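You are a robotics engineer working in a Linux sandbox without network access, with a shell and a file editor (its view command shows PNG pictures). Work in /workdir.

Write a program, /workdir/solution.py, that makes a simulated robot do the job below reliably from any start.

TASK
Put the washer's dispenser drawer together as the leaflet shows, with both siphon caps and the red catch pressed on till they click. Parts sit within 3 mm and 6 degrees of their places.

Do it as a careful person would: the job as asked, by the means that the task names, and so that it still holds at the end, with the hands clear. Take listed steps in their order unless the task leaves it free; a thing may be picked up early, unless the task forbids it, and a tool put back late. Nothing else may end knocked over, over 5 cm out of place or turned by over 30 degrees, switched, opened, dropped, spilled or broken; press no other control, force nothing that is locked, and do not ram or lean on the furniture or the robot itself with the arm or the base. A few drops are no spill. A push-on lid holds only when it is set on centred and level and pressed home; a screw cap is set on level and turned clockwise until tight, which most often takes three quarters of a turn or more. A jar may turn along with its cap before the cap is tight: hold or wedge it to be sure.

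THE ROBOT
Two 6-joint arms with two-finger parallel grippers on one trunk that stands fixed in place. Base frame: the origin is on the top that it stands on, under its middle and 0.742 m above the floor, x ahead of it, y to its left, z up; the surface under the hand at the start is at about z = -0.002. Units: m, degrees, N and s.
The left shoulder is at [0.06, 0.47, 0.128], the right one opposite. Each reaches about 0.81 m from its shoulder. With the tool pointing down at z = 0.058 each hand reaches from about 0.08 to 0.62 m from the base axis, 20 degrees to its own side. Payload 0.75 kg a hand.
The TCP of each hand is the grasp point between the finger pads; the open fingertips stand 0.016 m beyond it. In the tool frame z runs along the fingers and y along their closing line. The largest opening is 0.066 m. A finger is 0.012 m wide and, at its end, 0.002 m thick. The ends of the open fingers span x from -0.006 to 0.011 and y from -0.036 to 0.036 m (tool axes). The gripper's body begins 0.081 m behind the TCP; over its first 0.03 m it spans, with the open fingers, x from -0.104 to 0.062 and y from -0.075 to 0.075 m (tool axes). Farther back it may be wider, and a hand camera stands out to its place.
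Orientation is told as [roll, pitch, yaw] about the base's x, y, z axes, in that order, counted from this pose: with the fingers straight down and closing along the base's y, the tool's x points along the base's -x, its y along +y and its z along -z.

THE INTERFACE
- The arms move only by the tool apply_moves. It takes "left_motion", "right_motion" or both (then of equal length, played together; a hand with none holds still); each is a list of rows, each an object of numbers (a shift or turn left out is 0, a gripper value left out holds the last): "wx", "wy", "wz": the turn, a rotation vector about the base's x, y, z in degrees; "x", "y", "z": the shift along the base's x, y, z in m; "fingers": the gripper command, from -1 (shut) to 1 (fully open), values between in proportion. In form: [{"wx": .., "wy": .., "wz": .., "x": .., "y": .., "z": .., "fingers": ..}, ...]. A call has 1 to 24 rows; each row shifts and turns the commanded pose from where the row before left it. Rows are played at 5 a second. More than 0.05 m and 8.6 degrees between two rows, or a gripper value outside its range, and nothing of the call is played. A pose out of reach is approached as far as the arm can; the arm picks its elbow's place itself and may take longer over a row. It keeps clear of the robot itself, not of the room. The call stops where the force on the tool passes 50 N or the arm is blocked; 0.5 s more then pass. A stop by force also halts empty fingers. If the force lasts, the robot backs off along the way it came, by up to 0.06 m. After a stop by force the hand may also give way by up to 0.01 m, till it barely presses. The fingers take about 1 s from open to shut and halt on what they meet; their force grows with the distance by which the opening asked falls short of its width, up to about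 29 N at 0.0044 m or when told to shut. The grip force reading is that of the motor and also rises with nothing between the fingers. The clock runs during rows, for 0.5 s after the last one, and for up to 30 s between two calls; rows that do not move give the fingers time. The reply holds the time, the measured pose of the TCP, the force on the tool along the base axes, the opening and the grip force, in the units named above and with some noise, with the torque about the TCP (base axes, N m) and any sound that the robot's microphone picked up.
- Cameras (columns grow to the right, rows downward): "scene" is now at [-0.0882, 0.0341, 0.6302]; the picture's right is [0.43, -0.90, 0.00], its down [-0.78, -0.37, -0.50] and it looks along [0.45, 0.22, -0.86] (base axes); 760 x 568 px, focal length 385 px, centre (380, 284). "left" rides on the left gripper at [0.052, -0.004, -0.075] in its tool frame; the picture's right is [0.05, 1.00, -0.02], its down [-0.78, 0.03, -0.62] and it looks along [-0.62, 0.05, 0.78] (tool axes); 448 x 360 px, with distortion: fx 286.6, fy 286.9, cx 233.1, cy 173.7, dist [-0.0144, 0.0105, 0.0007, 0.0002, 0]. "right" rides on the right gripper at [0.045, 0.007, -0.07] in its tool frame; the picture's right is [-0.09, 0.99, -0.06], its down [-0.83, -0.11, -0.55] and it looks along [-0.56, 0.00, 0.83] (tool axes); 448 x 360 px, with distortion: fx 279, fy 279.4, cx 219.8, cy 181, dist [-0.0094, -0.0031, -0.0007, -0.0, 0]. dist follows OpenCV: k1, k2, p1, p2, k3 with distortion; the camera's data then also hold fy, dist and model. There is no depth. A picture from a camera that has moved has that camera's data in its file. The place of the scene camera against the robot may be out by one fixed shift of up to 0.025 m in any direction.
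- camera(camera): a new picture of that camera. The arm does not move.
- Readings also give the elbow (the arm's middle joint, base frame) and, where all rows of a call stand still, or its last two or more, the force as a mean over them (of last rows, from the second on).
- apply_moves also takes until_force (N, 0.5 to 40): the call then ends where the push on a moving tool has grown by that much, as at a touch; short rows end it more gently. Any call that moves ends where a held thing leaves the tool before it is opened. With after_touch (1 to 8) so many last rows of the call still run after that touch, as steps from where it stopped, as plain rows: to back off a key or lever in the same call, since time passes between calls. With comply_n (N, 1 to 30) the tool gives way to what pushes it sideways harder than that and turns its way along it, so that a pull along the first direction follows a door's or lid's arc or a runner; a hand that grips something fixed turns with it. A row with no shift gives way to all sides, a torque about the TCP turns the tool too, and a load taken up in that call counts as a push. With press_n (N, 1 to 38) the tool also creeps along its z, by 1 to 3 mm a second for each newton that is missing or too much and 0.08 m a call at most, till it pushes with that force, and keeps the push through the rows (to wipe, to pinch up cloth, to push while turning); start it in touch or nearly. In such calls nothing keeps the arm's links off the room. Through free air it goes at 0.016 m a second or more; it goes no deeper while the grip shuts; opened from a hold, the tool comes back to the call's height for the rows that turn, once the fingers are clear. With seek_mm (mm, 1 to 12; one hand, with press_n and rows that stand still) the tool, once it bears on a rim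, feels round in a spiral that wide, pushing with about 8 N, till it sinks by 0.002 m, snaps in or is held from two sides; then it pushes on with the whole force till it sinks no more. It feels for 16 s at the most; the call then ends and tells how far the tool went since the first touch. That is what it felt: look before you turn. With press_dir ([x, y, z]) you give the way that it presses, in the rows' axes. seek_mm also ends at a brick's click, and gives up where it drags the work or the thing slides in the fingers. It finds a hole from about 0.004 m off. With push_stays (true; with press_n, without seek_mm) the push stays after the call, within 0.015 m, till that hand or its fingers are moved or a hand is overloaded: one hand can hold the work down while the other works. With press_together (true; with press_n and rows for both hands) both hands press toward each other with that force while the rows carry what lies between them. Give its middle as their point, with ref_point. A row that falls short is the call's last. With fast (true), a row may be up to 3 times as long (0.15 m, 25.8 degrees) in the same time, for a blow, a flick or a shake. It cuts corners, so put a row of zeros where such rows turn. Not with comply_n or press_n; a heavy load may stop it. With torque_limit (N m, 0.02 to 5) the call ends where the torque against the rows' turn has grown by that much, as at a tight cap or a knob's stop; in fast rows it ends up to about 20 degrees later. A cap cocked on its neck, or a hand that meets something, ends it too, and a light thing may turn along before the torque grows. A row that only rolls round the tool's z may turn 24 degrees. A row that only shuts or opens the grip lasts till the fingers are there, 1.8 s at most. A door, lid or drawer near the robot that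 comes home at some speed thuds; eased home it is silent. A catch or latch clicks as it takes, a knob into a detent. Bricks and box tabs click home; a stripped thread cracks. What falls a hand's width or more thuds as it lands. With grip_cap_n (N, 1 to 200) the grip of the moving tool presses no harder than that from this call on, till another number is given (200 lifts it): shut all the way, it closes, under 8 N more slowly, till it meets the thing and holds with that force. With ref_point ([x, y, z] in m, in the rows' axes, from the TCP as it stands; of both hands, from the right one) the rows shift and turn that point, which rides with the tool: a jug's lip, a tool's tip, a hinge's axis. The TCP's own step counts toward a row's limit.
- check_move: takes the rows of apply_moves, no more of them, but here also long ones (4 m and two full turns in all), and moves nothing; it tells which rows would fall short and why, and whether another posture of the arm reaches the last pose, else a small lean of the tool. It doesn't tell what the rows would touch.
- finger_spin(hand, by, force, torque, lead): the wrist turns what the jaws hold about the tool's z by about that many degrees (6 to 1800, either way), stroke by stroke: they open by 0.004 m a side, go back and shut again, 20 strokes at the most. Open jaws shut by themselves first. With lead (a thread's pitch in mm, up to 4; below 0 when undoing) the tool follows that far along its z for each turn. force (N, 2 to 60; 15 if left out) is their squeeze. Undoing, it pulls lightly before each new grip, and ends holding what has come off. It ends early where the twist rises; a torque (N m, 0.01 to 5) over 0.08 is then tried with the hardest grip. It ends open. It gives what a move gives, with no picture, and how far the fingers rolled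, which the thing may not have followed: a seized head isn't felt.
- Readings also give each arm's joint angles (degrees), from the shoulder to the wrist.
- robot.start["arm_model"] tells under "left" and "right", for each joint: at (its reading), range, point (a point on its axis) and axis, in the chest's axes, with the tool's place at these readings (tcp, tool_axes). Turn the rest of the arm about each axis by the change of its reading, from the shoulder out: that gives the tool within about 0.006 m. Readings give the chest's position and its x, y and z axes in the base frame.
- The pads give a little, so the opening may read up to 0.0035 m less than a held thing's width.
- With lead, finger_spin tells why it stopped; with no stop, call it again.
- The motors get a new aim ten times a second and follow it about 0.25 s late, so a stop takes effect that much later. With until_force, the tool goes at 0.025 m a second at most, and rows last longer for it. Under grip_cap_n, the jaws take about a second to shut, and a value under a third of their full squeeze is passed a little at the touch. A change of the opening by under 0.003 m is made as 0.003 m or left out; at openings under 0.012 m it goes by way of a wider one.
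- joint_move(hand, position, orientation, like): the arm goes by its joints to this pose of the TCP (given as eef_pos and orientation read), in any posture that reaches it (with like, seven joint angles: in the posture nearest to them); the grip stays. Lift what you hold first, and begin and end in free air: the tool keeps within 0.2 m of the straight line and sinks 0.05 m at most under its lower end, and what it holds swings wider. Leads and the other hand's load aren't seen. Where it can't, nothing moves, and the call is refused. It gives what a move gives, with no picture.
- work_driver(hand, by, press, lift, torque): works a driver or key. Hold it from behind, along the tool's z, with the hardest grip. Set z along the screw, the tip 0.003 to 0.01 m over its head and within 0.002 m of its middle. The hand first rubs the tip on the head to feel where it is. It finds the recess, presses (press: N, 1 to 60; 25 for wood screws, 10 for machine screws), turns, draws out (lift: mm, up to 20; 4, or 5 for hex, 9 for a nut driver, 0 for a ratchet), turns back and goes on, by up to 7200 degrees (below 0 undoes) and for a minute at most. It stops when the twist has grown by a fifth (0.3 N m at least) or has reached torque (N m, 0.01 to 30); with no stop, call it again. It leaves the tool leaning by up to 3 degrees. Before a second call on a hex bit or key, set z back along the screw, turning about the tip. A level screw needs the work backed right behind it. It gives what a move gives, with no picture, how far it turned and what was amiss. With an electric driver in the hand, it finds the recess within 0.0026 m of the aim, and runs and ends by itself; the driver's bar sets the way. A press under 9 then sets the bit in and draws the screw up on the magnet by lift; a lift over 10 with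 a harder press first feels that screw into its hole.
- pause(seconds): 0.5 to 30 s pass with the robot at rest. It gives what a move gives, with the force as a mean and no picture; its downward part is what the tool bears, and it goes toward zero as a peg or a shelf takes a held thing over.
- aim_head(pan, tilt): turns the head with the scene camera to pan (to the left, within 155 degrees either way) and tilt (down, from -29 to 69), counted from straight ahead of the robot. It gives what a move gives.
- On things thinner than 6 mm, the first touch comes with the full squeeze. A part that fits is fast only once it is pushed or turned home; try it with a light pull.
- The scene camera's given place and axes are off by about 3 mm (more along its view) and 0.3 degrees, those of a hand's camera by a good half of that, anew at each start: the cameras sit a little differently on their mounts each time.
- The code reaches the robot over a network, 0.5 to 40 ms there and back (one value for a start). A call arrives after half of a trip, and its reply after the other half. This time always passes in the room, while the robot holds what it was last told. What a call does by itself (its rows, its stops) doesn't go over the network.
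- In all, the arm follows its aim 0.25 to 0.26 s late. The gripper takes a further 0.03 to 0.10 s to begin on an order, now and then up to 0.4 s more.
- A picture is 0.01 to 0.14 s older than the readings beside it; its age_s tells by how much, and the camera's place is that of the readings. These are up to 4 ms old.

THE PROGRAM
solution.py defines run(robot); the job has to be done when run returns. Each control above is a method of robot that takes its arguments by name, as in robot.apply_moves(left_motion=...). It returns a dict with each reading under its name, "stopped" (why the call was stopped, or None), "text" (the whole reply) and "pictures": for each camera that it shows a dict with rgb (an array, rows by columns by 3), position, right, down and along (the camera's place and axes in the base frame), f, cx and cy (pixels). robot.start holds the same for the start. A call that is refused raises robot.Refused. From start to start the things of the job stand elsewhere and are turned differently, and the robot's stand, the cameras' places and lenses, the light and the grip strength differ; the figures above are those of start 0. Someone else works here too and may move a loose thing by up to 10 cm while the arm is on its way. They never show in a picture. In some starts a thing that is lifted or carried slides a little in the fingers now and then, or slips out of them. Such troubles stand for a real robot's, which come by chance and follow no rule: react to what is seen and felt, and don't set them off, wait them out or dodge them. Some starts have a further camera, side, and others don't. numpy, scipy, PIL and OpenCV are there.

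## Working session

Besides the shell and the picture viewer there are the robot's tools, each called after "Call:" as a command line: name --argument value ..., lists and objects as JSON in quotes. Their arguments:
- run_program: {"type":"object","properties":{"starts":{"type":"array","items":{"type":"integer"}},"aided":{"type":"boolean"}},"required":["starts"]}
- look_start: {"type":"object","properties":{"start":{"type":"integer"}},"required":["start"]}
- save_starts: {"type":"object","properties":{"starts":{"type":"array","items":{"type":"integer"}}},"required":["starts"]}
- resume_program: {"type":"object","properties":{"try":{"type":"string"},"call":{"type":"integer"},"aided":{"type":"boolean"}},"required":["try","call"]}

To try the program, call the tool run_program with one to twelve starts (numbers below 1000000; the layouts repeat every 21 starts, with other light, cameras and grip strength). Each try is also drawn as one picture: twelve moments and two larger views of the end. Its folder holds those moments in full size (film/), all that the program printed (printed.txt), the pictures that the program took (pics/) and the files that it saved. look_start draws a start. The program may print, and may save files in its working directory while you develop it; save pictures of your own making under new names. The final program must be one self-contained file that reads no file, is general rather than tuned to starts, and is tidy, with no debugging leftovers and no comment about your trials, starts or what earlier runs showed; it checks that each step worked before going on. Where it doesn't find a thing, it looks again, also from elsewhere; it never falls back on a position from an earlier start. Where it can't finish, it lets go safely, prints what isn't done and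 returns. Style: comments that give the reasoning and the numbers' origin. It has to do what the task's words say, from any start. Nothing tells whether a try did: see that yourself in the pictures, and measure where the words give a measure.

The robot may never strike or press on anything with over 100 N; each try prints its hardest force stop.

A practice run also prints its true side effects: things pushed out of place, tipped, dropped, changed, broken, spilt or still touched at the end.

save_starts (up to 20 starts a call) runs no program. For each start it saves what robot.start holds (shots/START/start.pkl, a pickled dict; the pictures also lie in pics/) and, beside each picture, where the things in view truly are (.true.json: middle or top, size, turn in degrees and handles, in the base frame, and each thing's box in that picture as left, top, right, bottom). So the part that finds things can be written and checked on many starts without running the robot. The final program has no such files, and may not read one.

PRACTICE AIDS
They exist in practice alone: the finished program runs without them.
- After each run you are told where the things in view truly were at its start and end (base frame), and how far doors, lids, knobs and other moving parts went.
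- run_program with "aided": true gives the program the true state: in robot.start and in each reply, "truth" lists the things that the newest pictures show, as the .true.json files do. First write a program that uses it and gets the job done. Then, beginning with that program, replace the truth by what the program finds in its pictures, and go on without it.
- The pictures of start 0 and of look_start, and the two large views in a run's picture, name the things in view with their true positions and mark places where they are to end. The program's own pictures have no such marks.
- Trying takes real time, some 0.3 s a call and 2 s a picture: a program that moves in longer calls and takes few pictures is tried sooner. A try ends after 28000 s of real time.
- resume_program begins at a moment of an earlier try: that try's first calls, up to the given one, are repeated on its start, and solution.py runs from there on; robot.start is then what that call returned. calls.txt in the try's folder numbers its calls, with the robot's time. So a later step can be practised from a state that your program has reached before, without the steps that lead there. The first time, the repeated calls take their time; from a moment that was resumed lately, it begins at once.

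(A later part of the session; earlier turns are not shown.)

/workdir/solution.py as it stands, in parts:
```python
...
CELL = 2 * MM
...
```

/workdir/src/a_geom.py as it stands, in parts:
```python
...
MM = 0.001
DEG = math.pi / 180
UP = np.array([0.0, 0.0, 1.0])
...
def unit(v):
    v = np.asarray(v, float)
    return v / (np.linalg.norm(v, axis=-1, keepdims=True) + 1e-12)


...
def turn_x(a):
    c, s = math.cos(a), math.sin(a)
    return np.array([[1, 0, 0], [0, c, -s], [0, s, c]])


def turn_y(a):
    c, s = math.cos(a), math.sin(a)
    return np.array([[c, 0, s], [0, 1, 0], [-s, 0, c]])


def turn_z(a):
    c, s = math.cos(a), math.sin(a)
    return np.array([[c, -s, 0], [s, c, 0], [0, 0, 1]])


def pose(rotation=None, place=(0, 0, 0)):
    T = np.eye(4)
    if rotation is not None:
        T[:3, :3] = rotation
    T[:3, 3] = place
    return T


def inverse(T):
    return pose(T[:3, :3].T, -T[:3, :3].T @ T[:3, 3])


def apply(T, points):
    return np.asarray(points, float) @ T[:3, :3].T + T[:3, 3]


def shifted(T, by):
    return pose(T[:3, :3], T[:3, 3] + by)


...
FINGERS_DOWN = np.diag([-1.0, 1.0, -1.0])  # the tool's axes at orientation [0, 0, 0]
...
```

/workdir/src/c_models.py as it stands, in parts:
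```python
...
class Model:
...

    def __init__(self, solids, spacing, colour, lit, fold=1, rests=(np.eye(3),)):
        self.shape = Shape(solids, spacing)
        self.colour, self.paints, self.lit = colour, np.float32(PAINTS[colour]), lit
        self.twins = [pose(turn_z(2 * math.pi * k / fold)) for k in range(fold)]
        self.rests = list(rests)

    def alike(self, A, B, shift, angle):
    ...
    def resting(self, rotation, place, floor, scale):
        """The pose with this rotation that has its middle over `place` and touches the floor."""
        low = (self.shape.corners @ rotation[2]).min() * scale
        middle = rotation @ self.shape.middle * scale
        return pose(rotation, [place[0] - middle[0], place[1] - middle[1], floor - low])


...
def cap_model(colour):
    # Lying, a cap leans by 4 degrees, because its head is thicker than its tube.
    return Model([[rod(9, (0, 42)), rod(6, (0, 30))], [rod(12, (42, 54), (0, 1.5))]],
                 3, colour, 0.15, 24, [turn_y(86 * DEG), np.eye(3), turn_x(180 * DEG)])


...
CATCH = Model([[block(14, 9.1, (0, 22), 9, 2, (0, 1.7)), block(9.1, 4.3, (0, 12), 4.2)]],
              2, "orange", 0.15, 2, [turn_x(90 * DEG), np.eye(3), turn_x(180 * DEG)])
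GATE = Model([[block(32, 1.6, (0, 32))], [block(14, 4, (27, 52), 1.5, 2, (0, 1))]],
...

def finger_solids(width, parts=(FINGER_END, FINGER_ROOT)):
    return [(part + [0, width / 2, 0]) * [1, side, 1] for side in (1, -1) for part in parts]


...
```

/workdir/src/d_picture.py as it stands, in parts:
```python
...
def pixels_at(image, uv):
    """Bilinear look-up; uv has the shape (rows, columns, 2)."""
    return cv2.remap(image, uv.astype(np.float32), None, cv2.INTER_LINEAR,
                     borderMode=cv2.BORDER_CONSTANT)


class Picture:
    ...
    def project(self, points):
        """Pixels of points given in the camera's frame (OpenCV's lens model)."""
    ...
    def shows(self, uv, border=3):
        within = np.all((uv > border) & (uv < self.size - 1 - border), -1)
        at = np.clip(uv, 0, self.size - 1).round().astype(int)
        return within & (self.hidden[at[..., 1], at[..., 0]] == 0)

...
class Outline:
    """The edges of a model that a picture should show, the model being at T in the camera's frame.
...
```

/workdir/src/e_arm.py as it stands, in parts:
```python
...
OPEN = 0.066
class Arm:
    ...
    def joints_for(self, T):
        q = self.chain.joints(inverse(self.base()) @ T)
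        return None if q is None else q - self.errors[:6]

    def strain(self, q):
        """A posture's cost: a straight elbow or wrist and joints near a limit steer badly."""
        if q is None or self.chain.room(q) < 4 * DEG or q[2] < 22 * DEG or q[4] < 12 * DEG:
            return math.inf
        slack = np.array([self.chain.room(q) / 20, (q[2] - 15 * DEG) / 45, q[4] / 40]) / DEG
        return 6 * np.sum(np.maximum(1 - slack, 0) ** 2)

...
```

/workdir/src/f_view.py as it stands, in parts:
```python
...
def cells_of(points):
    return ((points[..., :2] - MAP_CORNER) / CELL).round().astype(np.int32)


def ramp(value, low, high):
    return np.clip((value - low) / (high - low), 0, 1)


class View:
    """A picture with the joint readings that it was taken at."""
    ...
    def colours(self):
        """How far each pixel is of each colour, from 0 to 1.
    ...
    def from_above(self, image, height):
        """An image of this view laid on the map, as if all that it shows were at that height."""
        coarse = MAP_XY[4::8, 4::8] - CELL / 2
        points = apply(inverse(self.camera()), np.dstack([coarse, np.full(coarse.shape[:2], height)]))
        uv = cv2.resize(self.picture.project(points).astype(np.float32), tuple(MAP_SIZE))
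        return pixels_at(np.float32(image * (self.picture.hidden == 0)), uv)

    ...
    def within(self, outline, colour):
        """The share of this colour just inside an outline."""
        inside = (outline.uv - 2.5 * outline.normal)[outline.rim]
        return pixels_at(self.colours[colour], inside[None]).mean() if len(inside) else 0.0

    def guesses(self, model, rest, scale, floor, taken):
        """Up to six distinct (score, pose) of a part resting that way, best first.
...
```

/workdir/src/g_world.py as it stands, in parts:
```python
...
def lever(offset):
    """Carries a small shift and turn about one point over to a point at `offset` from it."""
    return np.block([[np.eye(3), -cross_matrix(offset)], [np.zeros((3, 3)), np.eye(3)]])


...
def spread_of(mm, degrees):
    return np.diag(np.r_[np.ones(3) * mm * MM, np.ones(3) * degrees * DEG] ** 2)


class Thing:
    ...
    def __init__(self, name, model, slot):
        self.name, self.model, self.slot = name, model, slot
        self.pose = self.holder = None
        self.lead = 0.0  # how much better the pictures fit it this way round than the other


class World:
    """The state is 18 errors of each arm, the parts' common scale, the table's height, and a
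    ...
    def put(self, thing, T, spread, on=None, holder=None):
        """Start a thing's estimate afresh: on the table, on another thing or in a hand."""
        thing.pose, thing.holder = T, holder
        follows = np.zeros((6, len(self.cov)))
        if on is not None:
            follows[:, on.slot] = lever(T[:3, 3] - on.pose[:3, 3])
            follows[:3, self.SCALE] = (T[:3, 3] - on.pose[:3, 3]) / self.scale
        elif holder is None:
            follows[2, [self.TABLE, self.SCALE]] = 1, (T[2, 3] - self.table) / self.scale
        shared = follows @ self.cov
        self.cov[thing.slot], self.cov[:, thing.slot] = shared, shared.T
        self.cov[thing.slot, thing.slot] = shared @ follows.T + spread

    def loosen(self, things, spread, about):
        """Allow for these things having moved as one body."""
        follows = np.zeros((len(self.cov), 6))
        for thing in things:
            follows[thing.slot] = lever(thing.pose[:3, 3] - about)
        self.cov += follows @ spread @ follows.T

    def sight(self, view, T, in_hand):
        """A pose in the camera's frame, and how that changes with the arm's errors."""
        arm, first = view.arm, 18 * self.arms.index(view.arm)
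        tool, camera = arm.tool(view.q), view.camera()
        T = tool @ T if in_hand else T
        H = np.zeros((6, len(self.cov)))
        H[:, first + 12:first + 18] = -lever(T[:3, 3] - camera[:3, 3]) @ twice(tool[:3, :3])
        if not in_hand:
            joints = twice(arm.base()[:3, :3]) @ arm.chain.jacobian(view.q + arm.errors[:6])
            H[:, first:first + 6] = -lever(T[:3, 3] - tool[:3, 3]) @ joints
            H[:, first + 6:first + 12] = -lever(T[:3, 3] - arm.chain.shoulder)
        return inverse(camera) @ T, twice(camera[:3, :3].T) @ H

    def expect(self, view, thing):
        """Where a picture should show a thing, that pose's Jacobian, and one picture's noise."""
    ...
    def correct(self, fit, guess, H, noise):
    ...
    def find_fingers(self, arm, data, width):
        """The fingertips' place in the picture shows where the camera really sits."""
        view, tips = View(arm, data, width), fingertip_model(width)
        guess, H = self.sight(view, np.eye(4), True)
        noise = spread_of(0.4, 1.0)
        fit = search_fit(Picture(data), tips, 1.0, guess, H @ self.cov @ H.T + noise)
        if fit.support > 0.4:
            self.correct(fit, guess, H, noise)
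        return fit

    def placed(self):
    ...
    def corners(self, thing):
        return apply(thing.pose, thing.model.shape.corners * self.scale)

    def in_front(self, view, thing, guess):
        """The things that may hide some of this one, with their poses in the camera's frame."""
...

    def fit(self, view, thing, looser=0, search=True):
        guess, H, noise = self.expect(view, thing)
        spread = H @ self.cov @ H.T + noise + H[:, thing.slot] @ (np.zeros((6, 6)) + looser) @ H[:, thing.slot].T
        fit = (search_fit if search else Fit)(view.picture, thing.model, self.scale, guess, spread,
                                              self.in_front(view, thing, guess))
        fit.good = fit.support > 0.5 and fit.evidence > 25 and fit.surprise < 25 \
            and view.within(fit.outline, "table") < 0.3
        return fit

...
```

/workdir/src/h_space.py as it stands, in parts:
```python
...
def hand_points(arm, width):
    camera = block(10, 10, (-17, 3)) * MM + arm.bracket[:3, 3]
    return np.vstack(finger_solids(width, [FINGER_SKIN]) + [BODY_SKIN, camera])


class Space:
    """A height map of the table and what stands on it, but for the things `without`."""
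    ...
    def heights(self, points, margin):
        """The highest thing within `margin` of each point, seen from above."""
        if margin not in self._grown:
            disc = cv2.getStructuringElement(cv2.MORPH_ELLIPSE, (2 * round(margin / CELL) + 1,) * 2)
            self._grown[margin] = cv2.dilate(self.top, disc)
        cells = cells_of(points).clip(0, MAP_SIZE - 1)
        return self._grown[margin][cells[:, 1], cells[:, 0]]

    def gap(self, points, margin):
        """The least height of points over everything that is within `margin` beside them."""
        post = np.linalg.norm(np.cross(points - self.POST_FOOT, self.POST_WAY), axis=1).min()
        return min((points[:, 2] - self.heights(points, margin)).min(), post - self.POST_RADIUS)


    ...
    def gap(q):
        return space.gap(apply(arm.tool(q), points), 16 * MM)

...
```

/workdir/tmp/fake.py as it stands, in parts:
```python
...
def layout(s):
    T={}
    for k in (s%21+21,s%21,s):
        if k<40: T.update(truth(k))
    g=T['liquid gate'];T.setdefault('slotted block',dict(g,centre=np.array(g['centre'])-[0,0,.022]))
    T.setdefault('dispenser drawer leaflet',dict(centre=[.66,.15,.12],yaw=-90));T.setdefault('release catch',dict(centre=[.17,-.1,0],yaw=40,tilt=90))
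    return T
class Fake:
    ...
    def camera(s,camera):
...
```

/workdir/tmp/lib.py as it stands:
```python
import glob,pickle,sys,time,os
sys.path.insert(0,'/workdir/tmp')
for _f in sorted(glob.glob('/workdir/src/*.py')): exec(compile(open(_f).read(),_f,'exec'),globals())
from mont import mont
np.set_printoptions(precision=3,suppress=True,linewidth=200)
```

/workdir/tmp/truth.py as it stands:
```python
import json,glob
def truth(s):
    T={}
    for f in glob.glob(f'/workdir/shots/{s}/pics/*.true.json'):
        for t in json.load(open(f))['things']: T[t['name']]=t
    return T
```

```bash
cd /workdir && export OMP_NUM_THREADS=1 OPENBLAS_NUM_THREADS=1; python3 - <<'E'
p='/workdir/src/g_world.py';s=open(p).read()
s=s.replace('''        self.pose = self.holder = None
''','''        self.pose = self.holder = self.on = None
''')
s=s.replace("thing.pose, thing.holder = T, holder","thing.pose, thing.on, thing.holder = T, on, holder")
a=s.index("    def loosen(self");b=s.index("    def sight(self")
s=s[:a]+'''    def loosen(self, thing, spread):
        """Allow for a thing having moved, together with whatever sits on it."""
        follows = np.zeros((len(self.cov), 6))
        for other in self.load_of(thing):
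            follows[other.slot] = lever(other.pose[:3, 3] - thing.pose[:3, 3])
        self.cov += follows @ spread @ follows.T

    def load_of(self, thing):
        return [thing] + [rider for other in self.placed() if other.on is thing for rider in self.load_of(other)]

    def lose(self, thing):
        for other in self.load_of(thing):
            other.pose = other.holder = None

'''+s[b:]
s=s.replace('''            self.correct(fit, guess, H, noise)
        return fit
''','''            self.correct(fit, guess, H, noise)
''').replace("if fit.support > 0.4:","if fit.support > 0.6 and fit.surprise < 25:")
s=s[:s.index("    def fit(self")]+'''    def fit(self, view, thing, looser=np.zeros((6, 6)), search=True):
        guess, H, noise = self.expect(view, thing)
        spread = H @ self.cov @ H.T + noise + H[:, thing.slot] @ looser @ H[:, thing.slot].T
        fit = (search_fit if search else Fit)(view.picture, thing.model, self.scale, guess, spread,
                                              self.in_front(view, thing, guess))
        fit.good = fit.support > 0.5 and fit.evidence > 25 and fit.surprise < 25 \\
            and view.within(fit.outline, "table") < 0.3
        return fit

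    def play(self, thing):
        """How a thing may have shifted unnoticed: between the pads, or on its ground."""
        if thing.holder:
            arm = lever(thing.pose[:3, 3] - PAD)
            return arm @ spread_of((3, 0.5, 3), (2, 7, 2)) @ arm.T
        return spread_of((4, 4, 0.1), (0.1, 0.1, 6)) if thing.on is None else spread_of(3, 4)

    def track(self, view, thing):
        """Use what a picture shows of a known thing. Bare table in its place means that it's gone."""
        guess = self.expect(view, thing)[0]
        expected = Outline(view.picture, thing.model, self.scale, guess, self.in_front(view, thing, guess))
        if expected.weight.sum() < 40:
            return
        fit = self.fit(view, thing)
        if expected.share > 0.3 and not (fit.good and fit.support > 0.75 and fit.surprise < 12):
            shifted_fit = self.fit(view, thing, self.play(thing))
            if shifted_fit.good and shifted_fit.support > (fit.support + 0.08 if fit.good else 0.6):
                self.loosen(thing, self.play(thing))
                fit = shifted_fit
        if fit.good:
            self.correct(fit, *self.expect(view, thing))
            view.fits[thing] = fit
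            if thing.model.two_ended and thing.on is None and thing.holder is None and thing.lead < 3:
                self.weigh_ends(view, thing)
        elif expected.share > 0.3 and view.within(expected, "table") > 0.4 and not thing.holder:
            self.lose(thing)

    def weigh_ends(self, view, thing):
        """Compare a thing with itself turned end for end, and turn it if that fits better."""
        T, model = thing.pose, thing.model
        turned = turn_z(math.pi) @ T[:3, :3]
        if model is CATCH:
            turned = T[:3, :3] @ turn_y(math.pi)
        rival = model.resting(turned, apply(T, model.shape.middle * self.scale), self.table, self.scale)
        looser = spread_of((4, 4, 0), (0, 0, 2))
        if model is CATCH:
            seen = view.fits[thing].pose
            thing.lead += self.slot_shows(view, seen) - self.slot_shows(view, seen @ inverse(T) @ rival)
        else:
            ours = self.fit(view, thing, looser)
            thing.pose = rival
            theirs = self.fit(view, thing, looser)
            thing.pose = T
            thing.lead += 4 * (ours.support - theirs.support) * ramp(min(ours.share, theirs.share), 0.4, 0.8)
        if thing.lead < -0.2:
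            thing.lead *= -1
            self.put(thing, rival, looser + spread_of(0.3, 0.3))
            fit = self.fit(view, thing)
            if fit.good:
                self.correct(fit, *self.expect(view, thing))

    def slot_shows(self, view, T):
        """From 1 if the catch, at T in the camera's frame, shows a dark slot in its foot, to -1."""
        facing = T[:3, 2] @ unit(T[:3, 3])
        slot = [(x, y, 0) for x in (-4, 0, 4) for y in (-1.5, 1.5)]
        wall = [(x, y, 0) for x in (-4, 0, 4) for y in (-6.7, 6.7)] + [(-11.5, 0, 0), (11.5, 0, 0)]
        uv = [view.picture.project(apply(T, np.array(ring) * MM * self.scale)) for ring in (slot, wall)]
        if facing < 0.25 or not view.picture.shows(np.vstack(uv)).all():
            return 0.0
        red = [np.median(pixels_at(np.float32(view.picture.rgb[..., 0]), at[None])) + 5 for at in uv]
        pixels = 8 * MM * facing * view.picture.focal[0] / T[2, 3]
        return 1.5 * ramp(pixels, 2.5, 8) * np.clip(math.log(red[1] / red[0]) / 0.17 - 1, -1, 1)

    def find(self, thing, views):
        """Look for a thing on the table in these pictures."""
        model, best = thing.model, (1.35, None, None, None)
        self.lose(thing)
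        known = [self.corners(other) for other in self.placed()]
        for rank, rest in enumerate(model.rests):
            # A hollow part's plain sides fit its outline as well as its open top does, so the
            # way that it stands best gets a head start.
            handicap = 0.2 * bool(rank)
            for view in views if best[0] < 1.85 - handicap else ():
                taken = sum(map(view.covered, known), np.zeros_like(view.picture.hidden))
                taken = cv2.dilate(taken, np.ones((7, 7))) > 0
                for score, T in view.guesses(model, rest, self.scale, self.table, taken):
                    if score + 1.05 - handicap > best[0]:
                        self.put(thing, T, spread_of((6, 6, 0.3), (0.3, 0.3, 10)))
                        fit = self.fit(view, thing, search=False)
                        merit = score + fit.support + 0.1 * math.log2(0.01 + fit.evidence / 100) - handicap
                        if fit.good and merit > best[0]:
                            best = (merit, view, T, fit)
        _, first, T, fit = best
        thing.pose, thing.lead = None, 0.0
        if first is not None:
            self.put(thing, T, spread_of((50, 50, 0.3), (0.3, 0.3, 30)))
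            self.correct(fit, *self.expect(first, thing))
            for view in sorted(views, key=lambda v: (v.arm is not first.arm, np.abs(v.q - first.q).sum())):
                if thing.pose is not None:
                    self.track(view, thing)

    def find_on(self, thing, ground, places, spread, views):
        """Look for a thing at some likely poses on another one."""
        best = (0, None)
        for T in places:
            self.put(thing, ground.pose @ T, spread, on=ground)
            fits = [self.fit(view, thing, search=False) for view in views]
            merit = sum(fit.evidence * (fit.support - 0.5) for fit, view in zip(fits, views)
                        if fit.good and view.within(fit.outline, thing.model.colour) > 0.3)
            best = max(best, (merit, T), key=lambda option: option[0])
        thing.pose = None
        if best[0] > 10:
            self.put(thing, ground.pose @ best[1], spread, on=ground)
            for view in views:
                if thing.pose is not None:
                    self.track(view, thing)

    def note_bare(self, view):
        self.bare |= view.from_above(view.colours["table"], self.table) > 0.5

    def unknown_heights(self):
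        """Where no table was seen, something as tall as the leaflet may stand."""
        known = np.uint8(self.bare | (MAP_XY[..., 0] < 0.2))  # nearer than that stands the robot
        for thing in self.placed():
            outline = cv2.convexHull(cells_of(self.corners(thing)))
            cv2.fillConvexPoly(known, outline, 1)
            cv2.polylines(known, [outline], True, 1, 12)
        self.bare = known > 0
        known = ndimage.binary_fill_holes(cv2.morphologyEx(known, cv2.MORPH_CLOSE, np.ones((15, 15))))
        return np.minimum(2.5 * CELL * cv2.distanceTransform(np.uint8(~known), cv2.DIST_L2, 5), 0.27)

    def picture(self, arm):
        return self.robot.camera(camera=arm.hand)["pictures"][arm.hand]

    def look(self, arm):
        view = View(arm, self.picture(arm), arm.width)
        # Let the joint offsets drift a little, so that they fit best where the arm now works.
        joints = np.arange(6) + 18 * self.arms.index(arm)
        self.cov[joints, joints] += (0.02 * DEG) ** 2
        for thing in sorted(self.things, key=lambda thing: thing.holder is None):
            if thing.pose is not None and thing.holder in (None, arm):
                self.track(view, thing)
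        return view
'''
open(p,'w').write(s)
p='/workdir/src/c_models.py';s=open(p).read()
s=s.replace("fold=1, rests=(np.eye(3),)):","fold=1, rests=(np.eye(3),), two_ended=False):").replace("        self.rests = list(rests)\n","        self.rests, self.two_ended = list(rests), two_ended or fold == 1\n")
s=s.replace("[turn_y(86 * DEG), np.eye(3), turn_x(180 * DEG)])","[turn_y(86 * DEG), np.eye(3), turn_x(180 * DEG)], True)").replace("[turn_x(90 * DEG), np.eye(3), turn_x(180 * DEG)])","[turn_x(90 * DEG), np.eye(3), turn_x(180 * DEG)], True)")
s=s.replace('''

def finger_solids''','''PAD = np.array([4.5, 0, 12]) * MM  # the middle of what the fingertips pinch


def finger_solids''',1)
open(p,'w').write(s)
E
cat > src/i_plan.py <<'E'


# ----------------------------------------------------------------------------------------
# The leaflet's steps, and choosing a hand and a grip for each
# ----------------------------------------------------------------------------------------

class Grip:
    """The pads pinch `width` mm at `point` of a part. They close along the part's y axis turned
    by `yaw`, and the hand leans by `lean` degrees about that line, camera side up."""

    def __init__(self, point, width, yaw, lean, cost=0.0, deeper=0.0):
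        self.point, self.width, self.cost = np.array(point) * MM, width * MM, cost
        self.rotation = turn_z(yaw * DEG) @ FINGERS_DOWN @ turn_y(lean * DEG)
        self.pad = PAD - [0, 0, deeper * MM]

    def tool(self, scale):
        return pose(self.rotation, self.point * scale - self.rotation @ self.pad)

    def opening(self, scale, spare):
        return min(OPEN, self.width * scale + spare)


# Leans with their costs. A part that stands is taken from above, leaning only for reach. One
# that lies has to turn by a right angle: about half of it at the table and half at its seat.
FROM_ABOVE = [(0, 0), (12, 0.3), (-12, 0.3), (24, 1), (-24, 1.2), (34, 2)]
ASLANT = [(40, 0), (45, 0.2), (35, 0.2), (-45, 2), (-50, 2)]


def grips(point, width, yaws, leans, cost=0.0, deeper=0.0):
    return [Grip(point, width, yaw, lean, cost + extra, deeper) for yaw in yaws for lean, extra in leans]


class Step:
    """A part, its seat on its `ground` (mm), and the height over that where it meets the rim."""

    def __init__(self, name, ground, seat, mouth, all_grips, clicks=False):
        self.name, self.ground, self.grips, self.clicks = name, ground, all_grips, clicks
        self.seat, self.mouth = np.array(seat) * MM, mouth * MM


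INSERT_GRIPS = grips((0, 0, 42), 52.4, [90], FROM_ABOVE) + grips((0, 0, 42), 52.4, [90], ASLANT, 3)
CAP_GRIPS = (grips((0, 0, 48), 23, [0], ASLANT + FROM_ABOVE, deeper=2.5)
             + grips((0, 0, 33), 18, [0], [(90, 0), (-90, 0), (70, 1), (-70, 1), (110, 1), (-110, 1),
                                           (135, 2), (-135, 2)], deeper=2))
CATCH_GRIPS = grips((0, 0, 12), 28, [90], ASLANT + FROM_ABOVE + [
    (90, 0), (-90, 0), (70, 1), (-70, 1), (110, 1), (-110, 1), (135, 2), (-135, 2)], deeper=-0.5)
STEPS = [
    Step("gate", "drawer", (-28.5, 23.5, 3), 33, grips((0, 0, 42), 8, [0], FROM_ABOVE)),
    Step("catch", "drawer", (34, 75.5, 30), 11, CATCH_GRIPS, clicks=True),
    Step("bleach insert", "drawer", (34, 30.5, 3), 33, INSERT_GRIPS),
    Step("softener insert", "drawer", (34, -41.5, 3), 53, INSERT_GRIPS),
    Step("bleach cap", "bleach insert", (0, 0, 5), 31, CAP_GRIPS, clicks=True),
    Step("softener cap", "softener insert", (0, 0, 5), 31, CAP_GRIPS, clicks=True),
    Step("fascia", "drawer", (0, -99.8, 5), 51, grips((0, -1.35, 59), 13.9, [0, 180], FROM_ABOVE)),
]

PICK_SPARE, DROP_SPARE = 16 * MM, 8 * MM  # how much wider than the part the jaws open


def backed_off(T, by):
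    return shifted(T, -by * T[:3, 2])


class Planner:
    def __init__(self, world, step):
        self.world, self.step, self.thing = world, step, world[step.name]
        self.space = Space(world, [self.thing])

    def cost(self, arm, poses, opening):
        """The cost of passing through these tool poses, the first of which is the grip's own."""
        cost = max(arm.strain(arm.joints_for(T)) for T in poses)
        if cost < math.inf:
            points = hand_points(arm, opening)
            tips = points[:, 2] > -15 * MM
            for T in poses:
                placed = apply(T, points)
                if self.space.gap(placed[tips], 0) < MM or self.space.gap(placed[~tips], 4 * MM) < 4 * MM:
                    return math.inf
                cost += 0.7 * (self.space.gap(placed[tips], 4 * MM) < MM)
                cost += 0.7 * (self.space.gap(placed[~tips], 16 * MM) < 8 * MM)
        return cost

    def options(self, T, picking, rise, among=None):
        """For each (arm, grip) that works on the part at T: its cost and the part's best twin."""
        scale, result = self.world.scale, {}
        for arm, grip in among or itertools.product(self.world.arms, self.step.grips):
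            opening = grip.opening(scale, PICK_SPARE if picking else DROP_SPARE)
            for twin in self.thing.model.twins:
                tool = T @ twin @ grip.tool(scale)
                if abs(tool[2, 1]) < 0.14 and tool[2, 2] < -0.45:
                    poses = [tool, shifted(tool, rise * UP)] + [backed_off(tool, 0.045)] * picking
                    cost = self.cost(arm, poses, opening) + grip.cost / 2
                    if cost < result.get((arm, grip), [math.inf])[0]:
                        result[arm, grip] = cost, twin
        return result

    def spots(self, arms):
        """Free places on the table within easy reach of these arms, best first."""
        shape = self.thing.model.shape
        room = cv2.distanceTransform(np.uint8(self.space.top < self.world.table + MM), cv2.DIST_L2, 5) * CELL
        room -= np.sort(shape.high - shape.low)[0] / 2
        cost = 8 * np.maximum(0.06 - room, 0) + 100 * ((room < 0.014) | (MAP_XY[..., 0] < 0.1))
        for arm in self.world.arms:
            reach = np.linalg.norm(MAP_XY - arm.chain.shoulder[:2], axis=2)
            cost += 100 * (reach < 0.2) + 40 * (reach - 0.36) ** 2 * (arm in arms)
        for _ in range(14):
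            at = np.unravel_index(cost.argmin(), cost.shape)
            if cost[at] < 100:
                yield cost[at], MAP_XY[at]
                cost[np.linalg.norm(MAP_XY - MAP_XY[at], axis=2) < 0.035] = 100

    def plan(self, seat):
        """The next (arm, grip, twin to take, goal): the seat's twin, or else a stop on the table.

        A stop lets the other hand take over, or the same one with another grip.
        """
        world, model = self.world, self.thing.model
        picks = self.options(self.thing.pose, True, 0.035)
        ends = self.options(seat, False, self.step.mouth + 0.02)
        best = (math.inf, None)
        for key in picks.keys() & ends.keys():
            if picks[key][0] + ends[key][0] < best[0]:
                best = (picks[key][0] + ends[key][0], (*key, picks[key][1], ends[key][1], False))
        if picks and ends:
            first, last = (min(choice, key=lambda key: choice[key][0]) for choice in (picks, ends))
            least = 5 + picks[first][0] + ends[last][0]
            for spot_cost, spot in self.spots({first[0], last[0]}):
                for (rank, rest), yaw in itertools.product(enumerate(model.rests), range(0, 360, 30)):
                    if least + spot_cost + rank >= best[0] or yaw >= 360 / len(model.twins) and abs(rest[2, 2]) > 0.9:
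                        continue
                    stop = model.resting(turn_z(yaw * DEG) @ rest, spot, world.table, world.scale)
                    if self.space.heights(apply(stop, model.shape.points * world.scale), 12 * MM).max() > world.table + MM:
                        continue
                    drops = self.options(stop, False, 0.035, picks)
                    again = self.options(stop, True, 0.035, ends) if drops else {}
                    if again:
                        key = min(drops, key=lambda key: picks[key][0] + drops[key][0])
                        cost = 5 + spot_cost + rank + picks[key][0] + drops[key][0] \\
                            + min(again[other][0] + ends[other][0] for other in again)
                        if cost < best[0]:
                            best = (cost, (*key, picks[key][1], stop @ drops[key][1], True))
        self.total = best[0]
        return best[1]
E
sed -i 's/ \\\\$/ \\/' src/i_plan.py
cat > tmp/plans.py <<'E'
from fake import *
from types import SimpleNamespace as NS
for s in eval(sys.argv[1]):
    r=Fake(s);w=World(r);w.scale=r.s;w.table=r.z;L=layout(s)['dispenser drawer leaflet']
    for a in w.arms: a.errors=r.A[a.hand].errors
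    Y=(MAP_XY-L['centre'][:2])@turn_z(L['yaw']*DEG)[:2,:2];w.bare=~((abs(Y[...,0])<.21)&(Y[...,1]>-.09))&(MAP_XY[...,0]<.62)&(MAP_XY[...,1]>-.55)
    for th in w.things: th.pose=r.P[th.name]
    o=[];t=time.time()
    for st in STEPS:
        seat=w[st.ground].pose@pose(None,st.seat*w.scale);pl=Planner(w,st);p=pl.plan(seat);txt=''
        for k in range(3):
            if p is None: txt+='NONE';break
            txt+='%s%d(%.1f)'%(p[0].hand[0].upper(),round(math.atan2(p[1].rotation[2,0],-p[1].rotation[2,2])/DEG),pl.total)
            if not p[4]: break
            txt+='^' if p[3][2,2]>.9 else '_';w[st.name].pose=p[3];pl=Planner(w,st);p=pl.plan(seat)
        w[st.name].pose=seat;o.append(txt)
    print(s,'%.0fs'%(time.time()-t),' | '.join(o),flush=True)
E
(python3 tmp/plans.py "range(11)" > tmp/o1.txt 2>&1 & python3 tmp/plans.py "range(11,21)" > tmp/o2.txt 2>&1; wait; cat tmp/o1.txt tmp/o2.txt)
```

```text
0 3s L0(0.3) | R-90(6.6)_L35(0.2) | L0(0.0) | L0(0.0) | L90(5.0)_L40(0.0) | L-45(2.0) | R34(2.7)
1 2s L12(0.3) | R-90(6.3)_L45(0.3) | L0(0.0) | L0(0.0) | L40(0.0) | L-90(5.0)_L40(0.0) | R-24(1.4)
2 2s L0(0.0) | L35(2.4) | L0(0.0) | L-12(0.3) | L40(1.0) | L40(0.0) | L0(0.0)
3 2s L0(0.0) | R40(5.5) | L0(0.0) | L0(0.7) | L35(1.0) | L45(0.9) | R-24(2.9)
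4 2s L-12(0.3) | L35(0.9) | L0(0.0) | L0(0.0) | L45(0.9) | L40(4.0) | L24(1.8)
5 2s L0(0.0) | R40(0.0) | L0(0.0) | L12(0.8) | L-90(5.0)_L40(0.0) | L90(5.0)_L40(0.0) | R0(6.1)^L0(0.0)
6 2s L0(0.0) | R40(0.0) | R12(0.4) | L0(0.0) | L40(0.0) | L40(0.7) | R24(1.6)
7 3s L24(1.4) | L-110(7.3)_L35(0.2) | L0(0.0) | L0(0.0) | L90(5.0)_L40(0.0) | L35(1.1) | L0(0.0)
8 2s L34(5.7) | R40(7.1)^L0(0.0) | L0(0.0) | L0(0.3) | L45(0.2) | L40(0.0) | NONE
9 2s L12(0.3) | L-90(5.0)_L40(0.0) | L0(0.0) | L0(0.0) | L-90(5.0)_L40(0.0) | L-90(5.0)_L40(0.0) | L-12(0.3)
10 2s R-12(0.3) | L-90(5.0)_L40(0.0) | L0(0.0) | L24(1.0) | L40(0.0) | R40(0.3) | R-24(4.3)
11 3s L0(0.0) | L-50(5.4) | L0(0.0) | L0(0.0) | L-45(2.0) | R45(1.1) | L24(1.7)
12 3s L0(0.0) | L90(5.6)_L35(0.6) | L0(0.0) | L12(0.3) | R-50(3.7) | R90(6.4)_L40(0.0) | L-12(1.0)
13 5s L0(0.0) | L90(7.7)_L35(2.0) | L0(0.0) | L0(0.0) | L110(6.0)_L40(0.0) | L40(3.3) | L12(0.6)
14 2s L-12(0.7) | R45(2.5) | L0(0.0) | L0(0.0) | R-90(6.2)_L40(0.0) | L90(5.0)_L40(0.0) | R0(6.1)^L0(0.0)
15 2s L24(1.3) | L35(0.3) | L0(0.0) | L0(0.0) | L90(5.0)_L40(0.0) | L35(1.8) | NONE
16 2s L0(0.0) | R35(4.9) | L0(0.0) | L24(1.0) | L40(0.0) | L90(5.0)_L40(0.0) | R0(6.5)^L0(0.0)
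17 2s L0(0.0) | NONE | L0(0.0) | R0(6.1)^L0(0.0) | L45(0.7) | L40(0.0) | R0(6.1)^L0(0.0)
18 1s L24(2.7) | L45(2.1) | L0(0.0) | L0(0.0) | L45(2.9) | L40(0.1) | L12(0.5)
19 3s R0(0.0) | L90(8.3)_L35(1.2) | L-12(0.3) | L0(0.0) | L-50(2.0) | L40(0.0) | R24(2.2)
20 4s R-12(0.3) | L90(5.7)_L40(0.0) | L0(0.0) | L0(0.0) | L90(5.0)_L40(0.0) | L-50(2.0) | R0(6.3)^L0(0.0)
```

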